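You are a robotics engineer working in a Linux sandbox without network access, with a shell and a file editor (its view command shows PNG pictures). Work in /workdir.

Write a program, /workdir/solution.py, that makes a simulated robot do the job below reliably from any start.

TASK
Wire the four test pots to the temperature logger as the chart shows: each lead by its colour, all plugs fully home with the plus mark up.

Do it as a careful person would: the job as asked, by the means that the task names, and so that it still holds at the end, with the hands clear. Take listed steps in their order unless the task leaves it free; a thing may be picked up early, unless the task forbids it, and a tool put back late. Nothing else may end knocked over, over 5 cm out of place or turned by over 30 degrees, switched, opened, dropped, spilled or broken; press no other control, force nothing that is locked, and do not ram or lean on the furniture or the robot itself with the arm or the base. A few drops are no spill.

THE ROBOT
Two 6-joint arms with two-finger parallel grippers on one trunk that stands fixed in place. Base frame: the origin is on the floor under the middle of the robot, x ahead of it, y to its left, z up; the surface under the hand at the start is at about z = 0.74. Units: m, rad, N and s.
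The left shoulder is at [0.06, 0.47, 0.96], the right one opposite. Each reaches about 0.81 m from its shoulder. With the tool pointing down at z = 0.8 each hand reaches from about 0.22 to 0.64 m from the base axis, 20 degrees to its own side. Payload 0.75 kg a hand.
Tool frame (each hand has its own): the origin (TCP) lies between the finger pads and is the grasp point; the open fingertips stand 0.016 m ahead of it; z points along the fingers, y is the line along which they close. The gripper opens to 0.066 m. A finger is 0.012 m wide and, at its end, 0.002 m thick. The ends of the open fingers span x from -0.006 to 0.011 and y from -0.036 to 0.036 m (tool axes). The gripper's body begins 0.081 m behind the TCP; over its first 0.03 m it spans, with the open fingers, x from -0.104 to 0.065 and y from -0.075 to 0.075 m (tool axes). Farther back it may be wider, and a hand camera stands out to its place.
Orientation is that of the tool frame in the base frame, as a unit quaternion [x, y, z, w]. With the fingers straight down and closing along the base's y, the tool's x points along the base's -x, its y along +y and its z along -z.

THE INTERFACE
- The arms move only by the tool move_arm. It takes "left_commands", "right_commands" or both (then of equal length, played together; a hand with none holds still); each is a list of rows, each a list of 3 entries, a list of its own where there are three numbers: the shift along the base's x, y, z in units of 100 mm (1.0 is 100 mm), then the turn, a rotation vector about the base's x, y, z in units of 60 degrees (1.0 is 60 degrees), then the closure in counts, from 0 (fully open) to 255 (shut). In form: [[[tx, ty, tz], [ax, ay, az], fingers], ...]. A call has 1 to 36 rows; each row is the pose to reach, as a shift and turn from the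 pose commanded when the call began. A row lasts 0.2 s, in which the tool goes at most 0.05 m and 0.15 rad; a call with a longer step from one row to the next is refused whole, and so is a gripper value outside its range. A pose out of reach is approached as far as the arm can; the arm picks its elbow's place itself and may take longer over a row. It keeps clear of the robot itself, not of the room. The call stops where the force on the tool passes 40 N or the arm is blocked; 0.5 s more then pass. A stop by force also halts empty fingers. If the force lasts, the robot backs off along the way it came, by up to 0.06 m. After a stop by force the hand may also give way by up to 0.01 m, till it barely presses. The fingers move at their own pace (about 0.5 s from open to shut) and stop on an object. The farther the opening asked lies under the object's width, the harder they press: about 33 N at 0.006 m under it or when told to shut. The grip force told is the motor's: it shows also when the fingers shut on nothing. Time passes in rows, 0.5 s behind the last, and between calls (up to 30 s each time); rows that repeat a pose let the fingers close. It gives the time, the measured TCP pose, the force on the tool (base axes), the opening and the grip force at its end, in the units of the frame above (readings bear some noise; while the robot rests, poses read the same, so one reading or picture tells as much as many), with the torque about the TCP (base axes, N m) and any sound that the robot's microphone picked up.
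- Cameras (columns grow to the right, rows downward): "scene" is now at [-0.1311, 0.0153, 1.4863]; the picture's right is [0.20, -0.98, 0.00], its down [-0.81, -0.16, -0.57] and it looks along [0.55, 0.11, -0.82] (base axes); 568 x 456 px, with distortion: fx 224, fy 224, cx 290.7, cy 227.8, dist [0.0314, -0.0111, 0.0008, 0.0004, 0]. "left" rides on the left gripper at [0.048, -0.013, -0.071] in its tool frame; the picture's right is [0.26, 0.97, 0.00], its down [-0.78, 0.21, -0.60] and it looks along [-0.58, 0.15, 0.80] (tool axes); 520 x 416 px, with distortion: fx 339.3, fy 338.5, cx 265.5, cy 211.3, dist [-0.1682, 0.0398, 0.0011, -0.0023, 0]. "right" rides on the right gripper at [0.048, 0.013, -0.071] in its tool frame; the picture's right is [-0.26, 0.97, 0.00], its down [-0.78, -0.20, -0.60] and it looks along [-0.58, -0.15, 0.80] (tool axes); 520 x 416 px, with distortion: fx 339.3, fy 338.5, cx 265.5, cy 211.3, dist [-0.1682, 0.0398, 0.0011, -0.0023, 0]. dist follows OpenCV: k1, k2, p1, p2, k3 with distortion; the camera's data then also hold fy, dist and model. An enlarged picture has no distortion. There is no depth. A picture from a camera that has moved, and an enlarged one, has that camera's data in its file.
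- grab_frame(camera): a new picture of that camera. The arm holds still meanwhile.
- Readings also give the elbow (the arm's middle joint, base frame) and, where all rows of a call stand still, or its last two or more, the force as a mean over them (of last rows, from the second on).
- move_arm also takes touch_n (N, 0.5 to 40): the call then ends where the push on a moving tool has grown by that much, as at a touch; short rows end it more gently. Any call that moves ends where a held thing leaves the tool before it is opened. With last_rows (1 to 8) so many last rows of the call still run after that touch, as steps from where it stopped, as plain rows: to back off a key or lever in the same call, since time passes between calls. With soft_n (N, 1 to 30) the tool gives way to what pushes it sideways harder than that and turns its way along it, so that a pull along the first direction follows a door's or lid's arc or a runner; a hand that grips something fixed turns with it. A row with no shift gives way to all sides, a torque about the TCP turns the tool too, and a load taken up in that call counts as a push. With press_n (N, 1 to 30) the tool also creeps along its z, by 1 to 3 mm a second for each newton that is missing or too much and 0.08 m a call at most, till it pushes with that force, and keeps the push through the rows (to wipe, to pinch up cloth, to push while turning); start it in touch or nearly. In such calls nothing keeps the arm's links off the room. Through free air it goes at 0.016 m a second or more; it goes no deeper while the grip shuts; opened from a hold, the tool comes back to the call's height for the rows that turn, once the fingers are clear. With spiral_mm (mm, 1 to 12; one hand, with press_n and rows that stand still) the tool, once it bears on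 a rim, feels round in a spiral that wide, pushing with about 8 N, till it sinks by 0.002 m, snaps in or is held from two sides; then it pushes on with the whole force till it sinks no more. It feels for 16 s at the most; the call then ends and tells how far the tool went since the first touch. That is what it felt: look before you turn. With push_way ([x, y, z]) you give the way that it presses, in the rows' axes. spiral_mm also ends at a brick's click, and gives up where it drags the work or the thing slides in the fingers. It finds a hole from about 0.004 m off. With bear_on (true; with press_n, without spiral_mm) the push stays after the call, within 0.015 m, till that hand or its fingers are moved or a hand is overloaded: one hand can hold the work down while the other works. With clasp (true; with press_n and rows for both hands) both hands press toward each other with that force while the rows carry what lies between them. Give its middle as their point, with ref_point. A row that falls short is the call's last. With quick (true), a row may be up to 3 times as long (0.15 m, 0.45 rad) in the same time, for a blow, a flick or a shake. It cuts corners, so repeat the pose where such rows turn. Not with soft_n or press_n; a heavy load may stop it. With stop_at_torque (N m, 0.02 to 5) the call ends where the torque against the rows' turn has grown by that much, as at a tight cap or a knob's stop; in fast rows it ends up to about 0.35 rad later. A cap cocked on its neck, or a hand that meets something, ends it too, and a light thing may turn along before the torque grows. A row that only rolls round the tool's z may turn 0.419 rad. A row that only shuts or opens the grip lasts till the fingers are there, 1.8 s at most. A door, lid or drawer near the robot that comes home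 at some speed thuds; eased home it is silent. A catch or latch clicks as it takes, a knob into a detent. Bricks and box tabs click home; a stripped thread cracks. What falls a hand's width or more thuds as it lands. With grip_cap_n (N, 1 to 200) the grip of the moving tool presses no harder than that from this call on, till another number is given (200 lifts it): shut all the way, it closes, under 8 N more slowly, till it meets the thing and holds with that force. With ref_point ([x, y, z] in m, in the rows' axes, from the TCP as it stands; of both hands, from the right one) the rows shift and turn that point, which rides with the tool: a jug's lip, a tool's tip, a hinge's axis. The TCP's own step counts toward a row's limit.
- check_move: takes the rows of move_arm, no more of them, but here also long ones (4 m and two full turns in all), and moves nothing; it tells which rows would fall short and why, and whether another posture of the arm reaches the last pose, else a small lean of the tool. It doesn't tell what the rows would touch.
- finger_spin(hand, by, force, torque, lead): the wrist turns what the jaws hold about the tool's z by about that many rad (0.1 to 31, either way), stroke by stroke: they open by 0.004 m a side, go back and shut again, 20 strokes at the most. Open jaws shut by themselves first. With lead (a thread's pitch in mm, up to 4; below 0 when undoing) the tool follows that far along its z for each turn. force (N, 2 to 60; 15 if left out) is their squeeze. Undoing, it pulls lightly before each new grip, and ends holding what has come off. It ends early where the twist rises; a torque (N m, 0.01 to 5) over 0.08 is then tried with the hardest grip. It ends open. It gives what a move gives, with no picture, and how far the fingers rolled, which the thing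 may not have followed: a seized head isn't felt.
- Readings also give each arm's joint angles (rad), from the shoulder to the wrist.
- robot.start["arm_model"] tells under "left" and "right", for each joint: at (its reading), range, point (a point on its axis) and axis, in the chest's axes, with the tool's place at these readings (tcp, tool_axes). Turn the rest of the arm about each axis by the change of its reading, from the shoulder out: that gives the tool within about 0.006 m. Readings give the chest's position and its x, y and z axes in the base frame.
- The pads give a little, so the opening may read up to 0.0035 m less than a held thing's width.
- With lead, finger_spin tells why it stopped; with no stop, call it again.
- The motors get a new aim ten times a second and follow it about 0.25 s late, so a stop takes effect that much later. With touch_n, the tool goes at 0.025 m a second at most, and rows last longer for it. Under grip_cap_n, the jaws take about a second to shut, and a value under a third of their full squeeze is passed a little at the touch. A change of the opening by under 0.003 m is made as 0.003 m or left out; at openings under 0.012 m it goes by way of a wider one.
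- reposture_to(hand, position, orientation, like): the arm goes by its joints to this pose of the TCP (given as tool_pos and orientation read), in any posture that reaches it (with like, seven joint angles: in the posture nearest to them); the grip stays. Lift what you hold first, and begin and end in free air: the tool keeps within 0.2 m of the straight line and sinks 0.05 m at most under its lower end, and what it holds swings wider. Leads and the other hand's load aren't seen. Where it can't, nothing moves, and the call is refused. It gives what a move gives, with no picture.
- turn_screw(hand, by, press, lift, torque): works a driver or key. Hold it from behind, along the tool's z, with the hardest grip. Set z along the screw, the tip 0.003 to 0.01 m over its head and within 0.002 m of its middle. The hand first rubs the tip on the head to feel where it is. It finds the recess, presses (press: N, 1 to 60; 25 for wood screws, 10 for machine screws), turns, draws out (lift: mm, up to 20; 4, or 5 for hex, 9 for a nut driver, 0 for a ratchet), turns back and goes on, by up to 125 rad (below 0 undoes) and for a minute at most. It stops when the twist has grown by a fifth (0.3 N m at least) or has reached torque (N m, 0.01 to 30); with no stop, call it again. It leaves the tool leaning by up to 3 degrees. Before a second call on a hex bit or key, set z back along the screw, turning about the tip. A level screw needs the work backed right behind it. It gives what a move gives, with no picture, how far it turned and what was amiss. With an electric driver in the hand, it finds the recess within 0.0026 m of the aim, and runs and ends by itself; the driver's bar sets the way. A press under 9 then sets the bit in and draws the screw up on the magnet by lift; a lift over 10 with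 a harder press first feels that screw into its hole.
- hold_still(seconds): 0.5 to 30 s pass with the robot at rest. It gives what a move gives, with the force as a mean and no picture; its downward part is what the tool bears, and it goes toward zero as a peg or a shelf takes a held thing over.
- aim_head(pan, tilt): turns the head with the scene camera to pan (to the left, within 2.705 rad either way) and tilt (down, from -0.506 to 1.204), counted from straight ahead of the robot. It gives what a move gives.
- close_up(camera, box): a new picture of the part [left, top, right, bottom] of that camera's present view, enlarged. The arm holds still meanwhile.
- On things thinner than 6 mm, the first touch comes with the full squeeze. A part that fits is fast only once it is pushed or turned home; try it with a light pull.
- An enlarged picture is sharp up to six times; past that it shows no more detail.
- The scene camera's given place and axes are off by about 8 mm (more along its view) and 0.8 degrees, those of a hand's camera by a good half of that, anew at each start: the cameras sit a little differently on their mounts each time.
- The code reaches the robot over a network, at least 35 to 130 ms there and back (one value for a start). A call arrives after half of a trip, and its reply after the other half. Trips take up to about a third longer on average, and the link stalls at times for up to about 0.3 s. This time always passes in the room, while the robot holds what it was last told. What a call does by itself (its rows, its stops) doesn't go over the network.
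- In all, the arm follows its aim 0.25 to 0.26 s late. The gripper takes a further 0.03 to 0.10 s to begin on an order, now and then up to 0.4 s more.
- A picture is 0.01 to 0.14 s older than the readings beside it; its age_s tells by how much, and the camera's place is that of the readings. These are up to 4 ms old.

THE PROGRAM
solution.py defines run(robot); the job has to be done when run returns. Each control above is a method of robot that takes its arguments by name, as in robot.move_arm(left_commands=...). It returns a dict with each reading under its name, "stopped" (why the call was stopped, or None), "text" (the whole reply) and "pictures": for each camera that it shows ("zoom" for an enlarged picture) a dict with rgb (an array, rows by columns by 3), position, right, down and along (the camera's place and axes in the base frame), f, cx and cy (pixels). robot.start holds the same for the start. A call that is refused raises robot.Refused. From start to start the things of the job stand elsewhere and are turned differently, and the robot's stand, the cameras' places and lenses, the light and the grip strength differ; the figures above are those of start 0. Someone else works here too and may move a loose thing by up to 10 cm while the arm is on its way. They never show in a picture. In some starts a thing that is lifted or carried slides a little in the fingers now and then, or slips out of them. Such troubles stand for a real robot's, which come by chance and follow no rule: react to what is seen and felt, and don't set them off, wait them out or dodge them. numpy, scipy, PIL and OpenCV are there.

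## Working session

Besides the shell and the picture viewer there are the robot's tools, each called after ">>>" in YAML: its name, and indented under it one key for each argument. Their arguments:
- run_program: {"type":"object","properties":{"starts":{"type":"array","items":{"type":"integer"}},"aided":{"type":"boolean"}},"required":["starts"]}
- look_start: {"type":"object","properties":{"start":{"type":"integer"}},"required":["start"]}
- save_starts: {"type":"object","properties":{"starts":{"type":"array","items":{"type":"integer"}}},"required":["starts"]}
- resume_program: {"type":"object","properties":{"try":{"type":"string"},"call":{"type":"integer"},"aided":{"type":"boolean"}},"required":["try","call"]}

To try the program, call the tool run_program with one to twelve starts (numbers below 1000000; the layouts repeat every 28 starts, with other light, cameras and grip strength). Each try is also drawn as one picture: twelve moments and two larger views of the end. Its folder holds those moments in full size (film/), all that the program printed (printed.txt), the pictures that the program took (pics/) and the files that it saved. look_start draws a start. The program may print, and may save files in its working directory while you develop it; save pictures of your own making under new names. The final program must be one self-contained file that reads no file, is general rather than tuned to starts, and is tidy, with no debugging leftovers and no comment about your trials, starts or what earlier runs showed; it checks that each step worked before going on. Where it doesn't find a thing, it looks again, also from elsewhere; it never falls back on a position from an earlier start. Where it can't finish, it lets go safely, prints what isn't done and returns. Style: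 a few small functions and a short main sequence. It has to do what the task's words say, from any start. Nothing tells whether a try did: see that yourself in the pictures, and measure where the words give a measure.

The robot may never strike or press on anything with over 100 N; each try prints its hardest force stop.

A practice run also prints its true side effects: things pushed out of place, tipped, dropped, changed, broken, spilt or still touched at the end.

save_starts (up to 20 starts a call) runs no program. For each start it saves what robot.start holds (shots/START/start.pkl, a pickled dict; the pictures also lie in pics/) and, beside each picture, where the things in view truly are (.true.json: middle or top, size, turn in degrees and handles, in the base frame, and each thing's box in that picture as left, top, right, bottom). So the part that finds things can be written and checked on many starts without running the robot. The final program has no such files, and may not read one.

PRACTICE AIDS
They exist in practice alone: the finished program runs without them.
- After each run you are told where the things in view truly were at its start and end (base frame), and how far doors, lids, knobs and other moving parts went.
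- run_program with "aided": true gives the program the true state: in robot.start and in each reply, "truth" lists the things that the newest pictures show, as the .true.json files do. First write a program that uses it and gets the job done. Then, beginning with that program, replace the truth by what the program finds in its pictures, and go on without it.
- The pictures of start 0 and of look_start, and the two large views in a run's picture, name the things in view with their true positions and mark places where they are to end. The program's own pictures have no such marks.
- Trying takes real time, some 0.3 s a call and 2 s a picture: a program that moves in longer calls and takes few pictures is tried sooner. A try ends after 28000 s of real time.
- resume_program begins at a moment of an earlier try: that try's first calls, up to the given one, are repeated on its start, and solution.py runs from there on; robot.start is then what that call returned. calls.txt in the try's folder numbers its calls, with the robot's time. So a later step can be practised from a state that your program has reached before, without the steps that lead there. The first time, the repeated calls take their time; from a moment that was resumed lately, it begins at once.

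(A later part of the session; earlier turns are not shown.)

>>> run_program:
  starts: [616,619,622,625,628,631,634,637,640,643]

```text
start 616: the program ran to its end; ended at 811 s after 604 calls; force stops 0; side effects: none; picture: runs/050_start616/film.png
truly, at the start (base frame, m): yellow lead middle [0.346, 0.286, 0.742]; yellow plug middle [0.456, 0.306, 0.746], turned -98.0 degrees; yellow plug middle [0.446, 0.237, 0.746], turned -98.0 degrees; green lead middle [0.266, -0.255, 0.742]; green plug middle [0.352, -0.184, 0.746], turned -69.0 degrees; green plug middle [0.378, -0.249, 0.746], turned -69.0 degrees; orange lead middle [0.263, 0.395, 0.743]; orange plug middle [0.344, 0.465, 0.746], turned -60.0 degrees; orange plug middle [0.355, 0.433, 0.746], turned -52.0 degrees; purple lead middle [0.365, 0.081, 0.742]; purple plug middle [0.476, 0.094, 0.746], turned -102.0 degrees; purple plug middle [0.462, 0.026, 0.746], turned -102.0 degrees
truly, at the end (base frame, m): yellow lead middle [0.42, 0.22, 0.754]; yellow plug middle [0.512, 0.39, 0.78], turned -90.0 degrees; yellow plug middle [0.512, 0.055, 0.78], turned -90.0 degrees; green lead middle [0.405, 0.212, 0.755]; green plug middle [0.512, 0.275, 0.78], turned -90.0 degrees; green plug middle [0.512, 0.155, 0.78], turned -89.0 degrees; orange lead middle [0.404, -0.051, 0.756]; orange plug middle [0.512, 0.005, 0.78], turned -91.0 degrees; orange plug middle [0.512, -0.115, 0.78], turned -90.0 degrees; purple lead middle [0.42, -0.061, 0.754]; purple plug middle [0.512, 0.105, 0.78], turned -90.0 degrees; purple plug middle [0.512, -0.23, 0.78], turned -89.0 degrees
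all eight plugs are home

start 619: the program ran to its end; ended at 825 s after 584 calls; force stops 0; side effects: none; picture: runs/050_start619/film.png
truly, at the start (base frame, m): yellow lead middle [0.382, 0.254, 0.743]; yellow plug middle [0.492, 0.279, 0.746], turned -95.0 degrees; yellow plug middle [0.481, 0.211, 0.746], turned -91.0 degrees; green lead middle [0.278, -0.241, 0.742]; green plug middle [0.383, -0.201, 0.746], turned -88.0 degrees; green plug middle [0.385, -0.271, 0.746], turned -88.0 degrees; orange lead middle [0.35, 0.359, 0.743]; orange plug middle [0.427, 0.435, 0.746], turned -66.0 degrees; orange plug middle [0.467, 0.373, 0.747], turned -67.0 degrees; purple lead middle [0.32, -0.047, 0.742]; purple plug middle [0.43, -0.068, 0.746], turned -119.0 degrees; purple plug middle [0.396, -0.129, 0.746], turned -119.0 degrees
truly, at the end (base frame, m): yellow lead middle [0.42, 0.172, 0.753]; yellow plug middle [0.512, 0.34, 0.78], turned -91.0 degrees; yellow plug middle [0.512, 0.006, 0.78], turned -91.0 degrees; green lead middle [0.405, 0.168, 0.755]; green plug middle [0.512, 0.225, 0.78], turned -90.0 degrees; green plug middle [0.511, 0.106, 0.78], turned -92.0 degrees; orange lead middle [0.405, -0.108, 0.756]; orange plug middle [0.512, -0.045, 0.78], turned -90.0 degrees; orange plug middle [0.512, -0.165, 0.78], turned -89.0 degrees; purple lead middle [0.42, -0.109, 0.754]; purple plug middle [0.512, 0.056, 0.78], turned -92.0 degrees; purple plug middle [0.512, -0.28, 0.78], turned -90.0 degrees
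all eight plugs are home

start 622: the program ran to its end; ended at 42 s after 33 calls; force stops 0; side effects: none; picture: runs/050_start622/film.png
truly, at the start (base frame, m): yellow lead middle [0.31, 0.157, 0.744]; yellow plug middle [0.422, 0.167, 0.746], turned -103.0 degrees; yellow plug middle [0.406, 0.099, 0.746], turned -104.0 degrees; green lead middle [0.304, -0.376, 0.742]; green plug middle [0.391, -0.306, 0.746], turned -70.0 degrees; green plug middle [0.415, -0.372, 0.746], turned -70.0 degrees; orange lead middle [0.342, 0.303, 0.742]; orange plug middle [0.454, 0.292, 0.746], turned -114.0 degrees; orange plug middle [0.425, 0.228, 0.746], turned -114.0 degrees; purple lead middle [0.32, -0.18, 0.742]; purple plug middle [0.414, -0.121, 0.746], turned -76.0 degrees; purple plug middle [0.431, -0.189, 0.746], turned -76.0 degrees
truly, at the end (base frame, m): yellow lead middle [0.31, 0.157, 0.744]; yellow plug middle [0.422, 0.167, 0.746], turned -103.0 degrees; yellow plug middle [0.406, 0.099, 0.746], turned -104.0 degrees; green lead middle [0.304, -0.376, 0.742]; green plug middle [0.391, -0.306, 0.746], turned -70.0 degrees; green plug middle [0.415, -0.372, 0.746], turned -70.0 degrees; orange lead middle [0.342, 0.303, 0.742]; orange plug middle [0.454, 0.292, 0.746], turned -114.0 degrees; orange plug middle [0.425, 0.228, 0.746], turned -114.0 degrees; purple lead middle [0.32, -0.18, 0.742]; purple plug middle [0.414, -0.121, 0.746], turned -76.0 degrees; purple plug middle [0.431, -0.189, 0.746], turned -76.0 degrees
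trying again: the socket's holes are not in view
trying again: the socket's holes are not in view
trying again: the socket's holes are not in view
broken off: the socket's holes are not in view
not done: no plug is home in CH 1, CH 2, CH 3, CH 4, pot 1, pot 2, pot 3, pot 4

start 625: the program ran to its end; ended at 973 s after 722 calls; force stops 0; side effects: none; picture: runs/050_start625/film.png
truly, at the start (base frame, m): yellow lead middle [0.283, 0.196, 0.743]; yellow plug middle [0.392, 0.221, 0.747], turned -95.0 degrees; yellow plug middle [0.385, 0.151, 0.746], turned -95.0 degrees; green lead middle [0.371, -0.392, 0.742]; green plug middle [0.438, -0.303, 0.746], turned -55.0 degrees; green plug middle [0.478, -0.36, 0.746], turned -55.0 degrees; orange lead middle [0.319, 0.346, 0.743]; orange plug middle [0.411, 0.409, 0.746], turned -74.0 degrees; orange plug middle [0.431, 0.342, 0.746], turned -74.0 degrees; purple lead middle [0.269, -0.051, 0.742]; purple plug middle [0.38, -0.04, 0.746], turned -102.0 degrees; purple plug middle [0.365, -0.108, 0.746], turned -102.0 degrees
truly, at the end (base frame, m): yellow lead middle [0.42, 0.176, 0.754]; yellow plug middle [0.512, 0.34, 0.78], turned -90.0 degrees; yellow plug middle [0.512, 0.005, 0.78], turned -91.0 degrees; green lead middle [0.405, 0.167, 0.755]; green plug middle [0.512, 0.225, 0.78], turned -90.0 degrees; green plug middle [0.512, 0.105, 0.78], turned -90.0 degrees; orange lead middle [0.402, -0.094, 0.755]; orange plug middle [0.512, -0.045, 0.78], turned -90.0 degrees; orange plug middle [0.512, -0.165, 0.78], turned -91.0 degrees; purple lead middle [0.42, -0.11, 0.753]; purple plug middle [0.512, 0.055, 0.78], turned -91.0 degrees; purple plug middle [0.512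, -0.28, 0.78], turned -90.0 degrees
all eight plugs are home

start 628: the program ran to its end; ended at 763 s after 554 calls; force stops 0; side effects: none; picture: runs/050_start628/film.png
truly, at the start (base frame, m): yellow lead middle [0.258, 0.158, 0.744]; yellow plug middle [0.363, 0.192, 0.746], turned -88.0 degrees; yellow plug middle [0.364, 0.122, 0.746], turned -89.0 degrees; green lead middle [0.263, -0.296, 0.742]; green plug middle [0.344, -0.22, 0.746], turned -65.0 degrees; green plug middle [0.373, -0.284, 0.746], turned -65.0 degrees; orange lead middle [0.23, 0.335, 0.739]; orange plug middle [0.335, 0.364, 0.746], turned -92.0 degrees; orange plug middle [0.337, 0.288, 0.746], turned -94.0 degrees; purple lead middle [0.344, -0.052, 0.742]; purple plug middle [0.455, -0.061, 0.746], turned -113.0 degrees; purple plug middle [0.428, -0.126, 0.746], turned -113.0 degrees
truly, at the end (base frame, m): yellow lead middle [0.42, 0.172, 0.754]; yellow plug middle [0.512, 0.34, 0.78], turned -90.0 degrees; yellow plug middle [0.512, 0.005, 0.78], turned -90.0 degrees; green lead middle [0.405, 0.168, 0.756]; green plug middle [0.511, 0.225, 0.78], turned -90.0 degrees; green plug middle [0.512, 0.106, 0.78], turned -91.0 degrees; orange lead middle [0.405, -0.107, 0.756]; orange plug middle [0.512, -0.045, 0.78], turned -90.0 degrees; orange plug middle [0.512, -0.165, 0.78], turned -90.0 degrees; purple lead middle [0.42, -0.109, 0.754]; purple plug middle [0.512, 0.056, 0.78], turned -91.0 degrees; purple plug middle [0.512, -0.28, 0.78], turned -90.0 degrees
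all eight plugs are home

start 631: the program ran to its end; ended at 945 s after 708 calls; force stops 0; side effects: none; picture: runs/050_start631/film.png
truly, at the start (base frame, m): yellow lead middle [0.255, 0.041, 0.743]; yellow plug middle [0.332, 0.123, 0.746], turned -62.0 degrees; yellow plug middle [0.375, 0.048, 0.747], turned -69.0 degrees; green lead middle [0.347, -0.275, 0.742]; green plug middle [0.448, -0.228, 0.746], turned -83.0 degrees; green plug middle [0.456, -0.297, 0.746], turned -83.0 degrees; orange lead middle [0.361, 0.343, 0.742]; orange plug middle [0.469, 0.37, 0.746], turned -94.0 degrees; orange plug middle [0.464, 0.301, 0.746], turned -94.0 degrees; purple lead middle [0.304, -0.072, 0.742]; purple plug middle [0.406, -0.026, 0.746], turned -84.0 degrees; purple plug middle [0.413, -0.095, 0.746], turned -84.0 degrees
truly, at the end (base frame, m): yellow lead middle [0.444, 0.192, 0.762]; yellow plug middle [0.512, 0.34, 0.78], turned -90.0 degrees; yellow plug middle [0.512, 0.005, 0.78], turned -90.0 degrees; green lead middle [0.405, 0.166, 0.755]; green plug middle [0.512, 0.225, 0.78], turned -90.0 degrees; green plug middle [0.512, 0.105, 0.78], turned -90.0 degrees; orange lead middle [0.404, -0.106, 0.756]; orange plug middle [0.512, -0.045, 0.78], turned -90.0 degrees; orange plug middle [0.512, -0.165, 0.78], turned -90.0 degrees; purple lead middle [0.42, -0.111, 0.754]; purple plug middle [0.512, 0.055, 0.78], turned -91.0 degrees; purple plug middle [0.512, -0.281, 0.78], turned -89.0 degrees
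trying again: the purple plug sits badly in the fingers
trying again: the green plug sits badly in the fingers
all eight plugs are home

start 634: the program ran to its end; ended at 853 s after 600 calls; force stops 1, the hardest at 40 N; side effects: none; picture: runs/050_start634/film.png
truly, at the start (base frame, m): yellow lead middle [0.271, 0.189, 0.743]; yellow plug middle [0.381, 0.204, 0.747], turned -97.0 degrees; yellow plug middle [0.369, 0.137, 0.746], turned -99.0 degrees; green lead middle [0.26, -0.351, 0.742]; green plug middle [0.348, -0.282, 0.746], turned -70.0 degrees; green plug middle [0.371, -0.348, 0.746], turned -70.0 degrees; orange lead middle [0.294, 0.3, 0.743]; orange plug middle [0.4, 0.341, 0.746], turned -88.0 degrees; orange plug middle [0.402, 0.271, 0.746], turned -88.0 degrees; purple lead middle [0.29, 0.065, 0.745]; purple plug middle [0.409, 0.046, 0.746], turned -128.0 degrees; purple plug middle [0.366, -0.009, 0.746], turned -128.0 degrees
truly, at the end (base frame, m): yellow lead middle [0.42, 0.171, 0.755]; yellow plug middle [0.512, 0.34, 0.78], turned -91.0 degrees; yellow plug middle [0.512, 0.005, 0.78], turned -90.0 degrees; green lead middle [0.404, 0.166, 0.756]; green plug middle [0.512, 0.225, 0.78], turned -91.0 degrees; green plug middle [0.512, 0.105, 0.78], turned -90.0 degrees; orange lead middle [0.402, -0.09, 0.756]; orange plug middle [0.512, -0.045, 0.78], turned -90.0 degrees; orange plug middle [0.511, -0.165, 0.78], turned -90.0 degrees; purple lead middle [0.418, -0.113, 0.754]; purple plug middle [0.512, 0.056, 0.78], turned -91.0 degrees; purple plug middle [0.511, -0.28, 0.78], turned -90.0 degrees
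all eight plugs are home

start 637: the program ran to its end; ended at 795 s after 602 calls; force stops 0; side effects: none; picture: runs/050_start637/film.png
truly, at the start (base frame, m): yellow lead middle [0.283, 0.165, 0.742]; yellow plug middle [0.391, 0.193, 0.746], turned -94.0 degrees; yellow plug middle [0.387, 0.123, 0.746], turned -94.0 degrees; green lead middle [0.315, -0.264, 0.742]; green plug middle [0.384, -0.177, 0.746], turned -57.0 degrees; green plug middle [0.422, -0.235, 0.746], turned -57.0 degrees; orange lead middle [0.357, 0.379, 0.742]; orange plug middle [0.46, 0.422, 0.746], turned -86.0 degrees; orange plug middle [0.466, 0.352, 0.746], turned -86.0 degrees; purple lead middle [0.358, -0.081, 0.742]; purple plug middle [0.464, -0.049, 0.746], turned -88.0 degrees; purple plug middle [0.467, -0.119, 0.746], turned -88.0 degrees
truly, at the end (base frame, m): yellow lead middle [0.42, 0.172, 0.754]; yellow plug middle [0.512, 0.341, 0.78], turned -91.0 degrees; yellow plug middle [0.512, 0.005, 0.78], turned -90.0 degrees; green lead middle [0.405, 0.165, 0.756]; green plug middle [0.512, 0.225, 0.78], turned -90.0 degrees; green plug middle [0.512, 0.105, 0.78], turned -91.0 degrees; orange lead middle [0.404, -0.104, 0.755]; orange plug middle [0.512, -0.045, 0.78], turned -91.0 degrees; orange plug middle [0.511, -0.165, 0.78], turned -90.0 degrees; purple lead middle [0.419, -0.107, 0.754]; purple plug middle [0.512, 0.056, 0.78], turned -91.0 degrees; purple plug middle [0.512, -0.28, 0.78], turned -91.0 degrees
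all eight plugs are home

start 640: the program ran to its end; ended at 1048 s after 828 calls; force stops 1, the hardest at 40 N; side effects: none; picture: runs/050_start640/film.png
truly, at the start (base frame, m): yellow lead middle [0.271, 0.269, 0.742]; yellow plug middle [0.369, 0.322, 0.746], turned -80.0 degrees; yellow plug middle [0.381, 0.253, 0.746], turned -80.0 degrees; green lead middle [0.262, -0.177, 0.742]; green plug middle [0.361, -0.126, 0.746], turned -81.0 degrees; green plug middle [0.372, -0.195, 0.746], turned -81.0 degrees; orange lead middle [0.312, 0.575, 0.742]; orange plug middle [0.418, 0.539, 0.746], turned -127.0 degrees; orange plug middle [0.376, 0.483, 0.746], turned -127.0 degrees; purple lead middle [0.286, 0.098, 0.743]; purple plug middle [0.381, 0.156, 0.746], turned -78.0 degrees; purple plug middle [0.398, 0.088, 0.746], turned -76.0 degrees; wiring chart middle [0.764, 0.098, 0.903], turned -89.0 degrees
truly, at the end (base frame, m): yellow lead middle [0.37, 0.273, 0.754]; yellow plug middle [0.462, 0.441, 0.78], turned -91.0 degrees; yellow plug middle [0.462, 0.106, 0.78], turned -92.0 degrees; green lead middle [0.355, 0.263, 0.755]; green plug middle [0.462, 0.326, 0.78], turned -91.0 degrees; green plug middle [0.462, 0.205, 0.78], turned -90.0 degrees; orange lead middle [0.354, 0.001, 0.755]; orange plug middle [0.462, 0.056, 0.78], turned -91.0 degrees; orange plug middle [0.462, -0.065, 0.78], turned -90.0 degrees; purple lead middle [0.371, -0.011, 0.754]; purple plug middle [0.462, 0.156, 0.78], turned -91.0 degrees; purple plug middle [0.462, -0.18, 0.78], turned -90.0 degrees
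trying again: the purple plug did not go into CH 2
trying again: the socket's holes are not in view
trying again: the socket's holes are not in view
trying again: the socket's holes are not in view
trying again: the socket's holes are not in view
all eight plugs are home

start 643: the program ran to its end; ended at 771 s after 573 calls; force stops 0; side effects: none; picture: runs/050_start643/film.png
truly, at the start (base frame, m): yellow lead middle [0.278, 0.213, 0.742]; yellow plug middle [0.387, 0.189, 0.746], turned -121.0 degrees; yellow plug middle [0.351, 0.129, 0.746], turned -121.0 degrees; green lead middle [0.326, -0.31, 0.742]; green plug middle [0.436, -0.291, 0.746], turned -99.0 degrees; green plug middle [0.426, -0.36, 0.746], turned -99.0 degrees; orange lead middle [0.235, 0.335, 0.74]; orange plug middle [0.331, 0.394, 0.746], turned -77.0 degrees; orange plug middle [0.345, 0.324, 0.747], turned -74.0 degrees; purple lead middle [0.333, 0.086, 0.742]; purple plug middle [0.442, 0.062, 0.746], turned -121.0 degrees; purple plug middle [0.406, 0.002, 0.746], turned -121.0 degrees
truly, at the end (base frame, m): yellow lead middle [0.419, 0.171, 0.754]; yellow plug middle [0.512, 0.34, 0.78], turned -90.0 degrees; yellow plug middle [0.511, 0.006, 0.78], turned -90.0 degrees; green lead middle [0.405, 0.162, 0.755]; green plug middle [0.512, 0.225, 0.78], turned -90.0 degrees; green plug middle [0.512, 0.105, 0.78], turned -90.0 degrees; orange lead middle [0.404, -0.105, 0.756]; orange plug middle [0.512, -0.045, 0.78], turned -90.0 degrees; orange plug middle [0.512, -0.165, 0.78], turned -90.0 degrees; purple lead middle [0.42, -0.109, 0.754]; purple plug middle [0.512, 0.055, 0.78], turned -90.0 degrees; purple plug middle [0.512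, -0.28, 0.78], turned -90.0 degrees
all eight plugs are home
```

```bash
cd /workdir && cat runs/050_start622/calls.txt | tr '\n' ';'; ls runs/050_start622/pics | grep png | tr '\n' ' '; python -c "
import cv2,numpy as np,glob
fs=sorted(glob.glob('runs/050_start622/pics/*_zoom.png'))[-6:]
print(fs)
ims=[cv2.resize(cv2.imread(f),(520,416)) for f in fs]
cv2.imwrite('v/a.png',np.vstack([np.hstack(ims[:3]),np.hstack(ims[3:])]))
"; grep -n "^def spot_holes" -B2 -A75 solution.py
```

```text
1 2.0 s move_arm;2 2.1 s grab_frame;3 4.0 s move_arm;4 4.2 s grab_frame;5 6.5 s move_arm;6 9.0 s move_arm;7 9.1 s grab_frame;8 11.0 s move_arm;9 11.1 s grab_frame;10 13.4 s move_arm;11 14.7 s aim_head;12 14.9 s grab_frame;13 15.1 s close_up;14 15.9 s close_up;15 16.1 s close_up;16 16.2 s close_up;17 16.3 s close_up;18 20.9 s move_arm;19 21.1 s close_up;20 22.8 s move_arm;21 22.9 s close_up;22 24.6 s move_arm;23 24.7 s close_up;24 26.6 s move_arm;25 26.8 s close_up;26 28.2 s move_arm;27 29.0 s move_arm;28 31.5 s move_arm;29 35.8 s move_arm;30 36.8 s move_arm;31 37.7 s move_arm;32 40.1 s move_arm;33 41.8 s move_arm;000_left.png 000_right.png 000_scene.png 002_left.png 004_left.png 008_right.png 010_right.png 014_scene.png 015_zoom.png 016_zoom.png 017_zoom.png 018_zoom.png 019_zoom.png 022_zoom.png 024_zoom.png 026_zoom.png 029_zoom.png ['runs/050_start622/pics/018_zoom.png', 'runs/050_start622/pics/019_zoom.png', 'runs/050_start622/pics/022_zoom.png', 'runs/050_start622/pics/024_zoom.png', 'runs/050_start622/pics/026_zoom.png', 'runs/050_start622/pics/029_zoom.png']
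285-
286-
287:def spot_holes(view, guess, model, reach):
288-    """Moves the guess onto the pair of holes around which most marks fit."""
289-    seen = marks_seen(view, guess, reach + abs(model[:, 0]).max() + 15, reach + 40)
290-    options = []
291-    for left, right in itertools.permutations(seen[seen[:, 3] == 1], 2):
292-        span, middle = left[:2] - right[:2], (left[:2] + right[:2]) / 2
293-        if 9 < span[0] < 14.5 and abs(span[1]) < 1.6 and left[2] > right[2] and norm(middle) < reach:
294-            turn = np.array([[span[0], span[1]], [-span[1], span[0]]]) / 11
295-            placed = np.c_[model[:, :2] @ turn + middle, model[:, 2] * np.linalg.det(turn), model[:, 3]]
296-            fits = match(placed, seen, 2.5 + 0.06 * norm(model[:, :2], axis=1))[0]
297-            if 0 in fits and 1 in fits:
298-                options.append((2 * norm(middle) / reach - len(fits), middle, span))
299-    if not options:
300-        raise Setback("the socket's holes are not in view")
301-    _, middle, span = min(options, key=lambda option: option[0])
302-    pose = guess @ frame((0, *middle * MM), (np.arctan2(span[1], span[0]), 0, 0))
303-    pose[:3, 3] += (pose[:3, 3] - view.pose[:3, 3]) * (11 / norm(span) - 1)
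304-    return pose
305-
306-
307-def find_socket(view, guess, socket, reach, doubt):
308-    """The socket's pose, and how many marks bear it out."""
309-    model = marks_of(socket)
310-    pose = spot_holes(view, guess, model, reach)
311-    pixel = view.focal[0] * MM / norm(pose[:3, 3] - view.pose[:3, 3])
312-    for slack in (0.06, 0.02, 0):
313-        seen = marks_seen(view, pose, abs(model[:, 0]).max() + 20, 45)
314-        known, found = match(model, seen, 1.0 + slack * (30 + norm(model[:, :2], axis=1)))
315-        if len(known) < 2:
316-            raise Setback("the socket's marks don't fit")
317-        points = np.c_[np.zeros(len(known)), model[known, :2]] * MM
318-        pixels = view.project(apply(pose, np.c_[np.zeros(len(known)), seen[found, :2]] * MM))
319-        noise = np.hypot(0.2, 0.06 * pixel)
320-        pose = refine(guess, lambda p: (view.project(apply(p, points)) - pixels).ravel() / noise, doubt, pose)
321-    return pose, len(known)
322-
323-
324-def find_logger(view, guess, reach, doubt):
325-    """The pose of CH 2; as the channels look alike, the marks of all four have to bear it out."""
326-    pose, _ = find_socket(view, guess, "CH 2", reach, doubt)
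327-    for name in ("CH 2", "CH 1", "CH 3"):
328-        with contextlib.suppress(Setback):
329-            seen, count = find_socket(view, pose @ frame((0, ROW[name] - ROW["CH 2"], 0)), "CH 2", 12, doubt)
330-            if count > 3 * len(CHANNEL_MARKS):
331-                return seen
332-    raise Setback("the logger's front is not in view")
333-
334-
335-def fit_holes(view, guess, doubt):
336-    """The socket's pose from as much of its holes' rims as the pins leave in view."""
337-    holes = np.array(HOLES)
338-
339-    def misfit(pose, points):
340-        eye, points = apply(inv(pose), view.pose[:3, 3]), apply(inv(pose), points)
341-        on_face = (eye + (points - eye) * eye[0] / (eye[0] - points[:, :1]))[:, 1:] / MM
342-        return (norm(on_face[:, None] - holes[:, :2], axis=2) - np.sqrt(holes[:, 2] / np.pi)).min(1)
343-
344-    pose = guess
345-    with contextlib.suppress(Setback):
346-        pose = spot_holes(view, guess, holes, 10)
347-    grid = face_grid(pose, (-12, 12), (-6.5, 6.5), 0.2)
348-    red = cv2.GaussianBlur(view.sample(grid)[..., 0].astype(np.float32), (0, 0), 1.2)
349-    clear = ndimage.binary_erosion(view.sample(grid, view.clear), iterations=2)
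350-    dark = ndimage.binary_fill_holes(red < 0.66 * np.percentile(red * clear, 85))
351-    labels, _, _, sizes = blobs(dark & clear)
352-    rims = grid[np.r_[False, sizes[:, 0] < 60][labels] & ~ndimage.binary_erosion(dark)]
353-    for reach in (3, 1.5, 0.6):
354-        rim = rims[abs(misfit(pose, rims)) < reach]
355-        if len(rim) < 35:
356-            raise Setback("the socket's holes are hidden")
357-        pose = refine(guess, lambda p: misfit(p, rim) / reach, doubt, pose)
358-    return pose
359-
360-
361-# ---------------------------------------------------------------- plugs
362-
```

View /workdir/v/a.png

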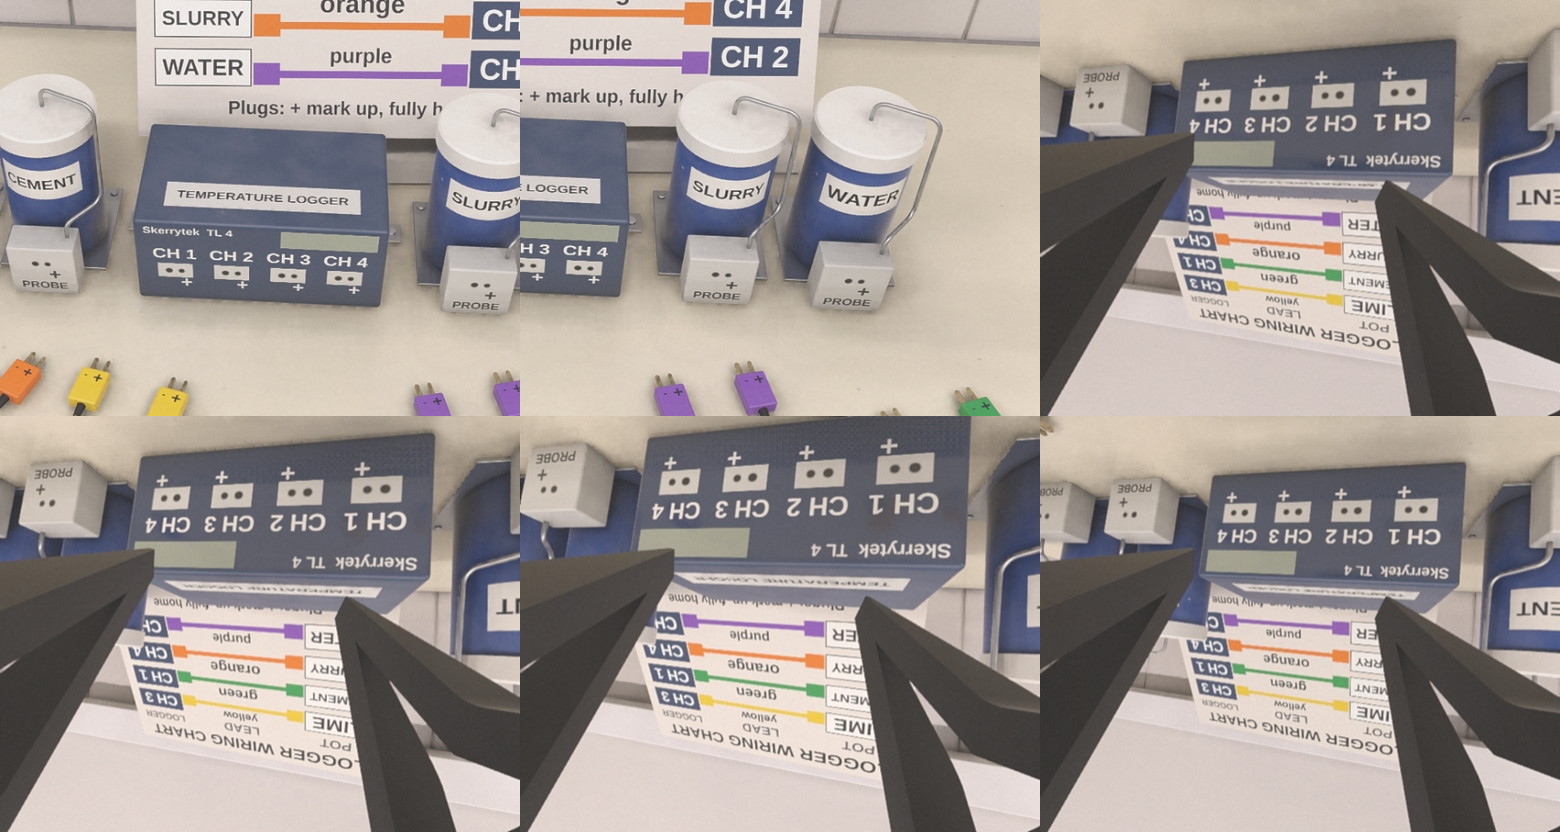

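```bash
cd /workdir && cat stub.py | head -60; echo ----; cat dbg.py | head -40; echo ----; sed -n 160,286p solution.py; cat runs/050_start622/pics/022_zoom.json
```

```text
import sys; sys.path.insert(0,'/workdir')
import core, dbg
from rec import Rec
def run(robot):
    robot=Rec(robot); dbg.hook(robot); core.run(robot)
----
"""development only: overlays and printing"""
import core, cv2, numpy as np, os, sys
from core import *
np.set_printoptions(precision=1,suppress=True,linewidth=200)
def show(T): v=offset(np.eye(4),T); return f'{v[:3]*1000} {v[3:]/DEG}'
OUT='ov'; count=[0]; LOG=[None]; ROBOT=[None]
def log(*a):
    if LOG[0] is None: LOG[0]=open('log.txt','w')
    print(f'#{ROBOT[0].n}',*a,file=LOG[0],flush=True)
def save(im,tag):
    os.makedirs(OUT,exist_ok=True); count[0]+=1
    cv2.imwrite(f'{OUT}/{ROBOT[0].n:03d}{tag}.jpg',im[::-1,::-1,::-1] if im.shape[1]<=520 else im[...,::-1],[1,90])
def P(p): return tuple(int(round(v*16)) for v in p)
def draw_plug(im,view,pose,col=(255,0,0)):
    pts=view.project(apply(pose,SHELL)); h=cv2.convexHull(np.round(pts*16).astype(np.int32))
    cv2.polylines(im,[h],True,col,1,cv2.LINE_AA,4)
    for m in (PLUS,MINUS,(PIN,0.0055,0),(PIN,-0.0055,0)): cv2.circle(im,P(view.project(apply(pose,m))),32,col,1,cv2.LINE_AA,4)
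state={}; surveys=[]
import pickle
def unders(p,u): return ','.join(f'{p.leads[a].colour[0]}<{p.leads[b].colour[0]}' for a,b in np.argwhere(u))
def plan_text(p):
    s=state['model']; at,u=s.start[None],p.under[None]; o=[]; tot=0
    for l,e,to in state['plan']:
        c,at,u=s.move(at,u,l,e,np.array([to])); q=p.spots[max(to-16,0)]; tot+=c[0]
        o.append(f"{p.leads[l].colour[0]}{'LR'[e]}>"+('*' if to<8 else f'{q[0,3]*100:.0f},{q[1,3]*100:.0f}')+(f'({c[0]:.1f})' if c[0]>3 else ''))
    return f'c{tot:.1f} '+' '.join(o)
def wrap(obj,name,after=None,before=None):
    if not hasattr(obj,name): return
    f=getattr(obj,name)
    def g(*a,**k):
        if before: before(*a,**k)
        try: r=f(*a,**k)
        except Setback as e:
            log(name,'FAILED',e); raise
        if after: after(r,*a,**k)
        return r
    setattr(obj,name,g)
def hook(robot):
    ROBOT[0]=robot; LOG[0]=None; surveys.clear()
    if state.get('hooked'): return
----
        self.centre = np.array([picture["cx"], picture["cy"]])
        self.dist = np.array(picture.get("dist", np.zeros(5)), float)
        self.clear = np.ones(self.rgb.shape[:2], np.uint8)
        self.pose = from_axes(*(picture[key] for key in ("right", "down", "along", "position")))

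    def project(self, points):
        local = apply(inv(self.pose), points)
        depth = np.maximum(local[..., 2], MM)
        x, y = np.clip(local[..., 0] / depth, -1.5, 1.5), np.clip(local[..., 1] / depth, -1.5, 1.5)
        k1, k2, p1, p2, k3 = self.dist
        r = x * x + y * y
        gain = 1 + r * (k1 + r * (k2 + r * k3))
        bent = [x * gain + 2 * p1 * x * y + p2 * (r + 2 * x * x),
                y * gain + 2 * p2 * x * y + p1 * (r + 2 * y * y)]
        return np.stack(bent, -1) * self.focal + self.centre

    def at_height(self, point, height):
        """Slides a point along its line of sight to this height."""
        ray = point - self.pose[:3, 3]
        return point + ray * (height - point[2]) / ray[2]

    def sample(self, points, picture=None):
        """What the picture shows at a grid of points; zero outside it."""
        pixels = self.project(points).astype(np.float32)
        return cv2.remap(self.rgb if picture is None else picture, pixels[..., 0], pixels[..., 1], cv2.INTER_LINEAR)

    def silhouette(self, corners):
        """Marks the pixels that a convex thing takes up."""
        hull = cv2.convexHull(np.round(self.project(corners)).astype(np.int32))
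        return cv2.fillConvexPoly(np.zeros_like(self.clear), hull, 1)

    def cover(self, corners):
        """Notes that a thing in the foreground hides a part of the picture."""
        self.clear[self.silhouette(corners) > 0] = 0


class Camera:
    def __init__(self, robot, name):
        self.robot, self.name = robot, name
        self.lens = robot.start["pictures"][name]

    def look(self):
        self.lens = self.robot.grab_frame(camera=self.name)["pictures"][self.name]
        return View(self.lens)

    def zoom(self, point, times, pose=None):
        """An enlarged picture around a point; `pose` is the camera's, if it has moved."""
        whole = View(self.lens)
        if pose is not None:
            whole.pose = pose
        size = np.array(whole.rgb.shape[1::-1])
        corner = np.clip(whole.project(point) - size / times / 2, 0, size - size / times)
        box = [int(v) for v in np.r_[corner, corner + size / times]]
        return View(self.robot.close_up(camera=self.name, box=box)["pictures"]["zoom"])


def face_grid(pose, ys, zs, step):
    """Points on a pose's y-z plane, laid out as one sees it from the front (ranges in mm)."""
    y, z = np.meshgrid(np.arange(ys[1], ys[0], -step), np.arange(zs[1], zs[0], -step))
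    return apply(pose, np.stack([0 * y, y, z], -1) * MM)


def disc(size):
    return cv2.getStructuringElement(cv2.MORPH_ELLIPSE, (int(size) | 1,) * 2)


def blobs(mask):
    """Label picture, then centre (column, row), area and size of each connected patch."""
    _, labels, stats, centres = cv2.connectedComponentsWithStats(mask.astype(np.uint8))
    return labels, centres[1:], stats[1:, 4], stats[1:, 2:4]


def cheapest_way(toll, start, end):
    """The cells on the cheapest way across a grid."""
    tolls, steps = toll.ravel(), toll.shape[1] * np.array([0, 1, 1, 1]) + [1, 0, -1, 1]
    edges = [(tolls[step:] + tolls[:-step]) * length for step, length in zip(steps, np.sqrt([1, 1, 2, 2]))]
    first, last = np.ravel_multi_index(np.transpose([start, end]), toll.shape)
    onward, way = dijkstra(sparse.diags(edges, steps, format="csr"), False, last, True)[1], [first]
    while way[-1] != last:
        way.append(onward[way[-1]])
    return np.transpose(np.unravel_index(way, toll.shape))


def hsv_of(rgb):
    return cv2.cvtColor(cv2.GaussianBlur(rgb.astype(np.float32) / 255, (0, 0), 0.8), cv2.COLOR_RGB2HSV)


def tinted(hsv, hue, spread, saturation):
    return (abs(hsv[..., 0] - hue) < spread) & (hsv[..., 1] > saturation) & (hsv[..., 2] > 0.15)


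# ---------------------------------------------------------------- sockets

def marks_of(socket):
    """The marks on the face that bears this socket, its own holes first."""
    if socket.startswith("pot"):
        return np.array(POT_MARKS)
    channels = sorted((ROW[name] - ROW[socket] for name in ROW if name.startswith("CH")), key=abs)
    return np.vstack([np.array(CHANNEL_MARKS) + [y / MM, 0, 0, 0] for y in channels])


def marks_seen(view, face, width, height, step=0.25):
    """Small dark and bright patches on a face, as rows of (y, z, area, dark) in mm."""
    grid = face_grid(face, (-width, width), (-height, height), step)
    red = cv2.GaussianBlur(view.sample(grid)[..., 0].astype(np.float32), (0, 0), 1)
    hidden = view.sample(grid, view.clear) == 0
    wide, narrow = (np.ones((int(size / step) | 1,) * 2, np.uint8) for size in (10, 6))
    ground, ink = cv2.morphologyEx(red, cv2.MORPH_OPEN, narrow), cv2.dilate(red, narrow)
    masks = [(2 * red > ground + ink) & (ink > 1.5 * ground), red < 0.66 * cv2.morphologyEx(red, cv2.MORPH_CLOSE, wide)]
    found = []
    for dark, mask in enumerate(masks):
        _, centres, areas, sizes = blobs(mask | hidden)
        found += [(*([width, height] - centre * step), area * step ** 2, dark)
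                  for centre, area, size in zip(centres, areas, sizes)
                  if area * step ** 2 > 8 and size.max() * step < 16 and size.max() < 1.9 * size.min()]
    return np.array(found).reshape(-1, 4)


def match(model, seen, reach):
    """Pairs of model marks and seen marks of the same kind and size within `reach` mm."""
    apart = norm(model[:, None, :2] - seen[None, :, :2], axis=2)
    alike = (model[:, None, 3] == seen[None, :, 3]) & (abs(np.log(seen[None, :, 2] / model[:, None, 2])) < 0.45)
    apart = np.where(alike, apart, np.inf)
    good = apart.min(1, initial=np.inf) < reach
    return np.flatnonzero(good), apart[good].argmin(1) if good.any() else []


{"position": [0.3301, 0.0948, 0.8871], "right": [0.087, 0.9838, -0.1567], "down": [0.1703, 0.1403, 0.9754], "along": [0.9816, -0.1115, -0.1554], "f": 285.8, "cx": 263.4, "cy": 213.3, "age_s": 0.02}
```

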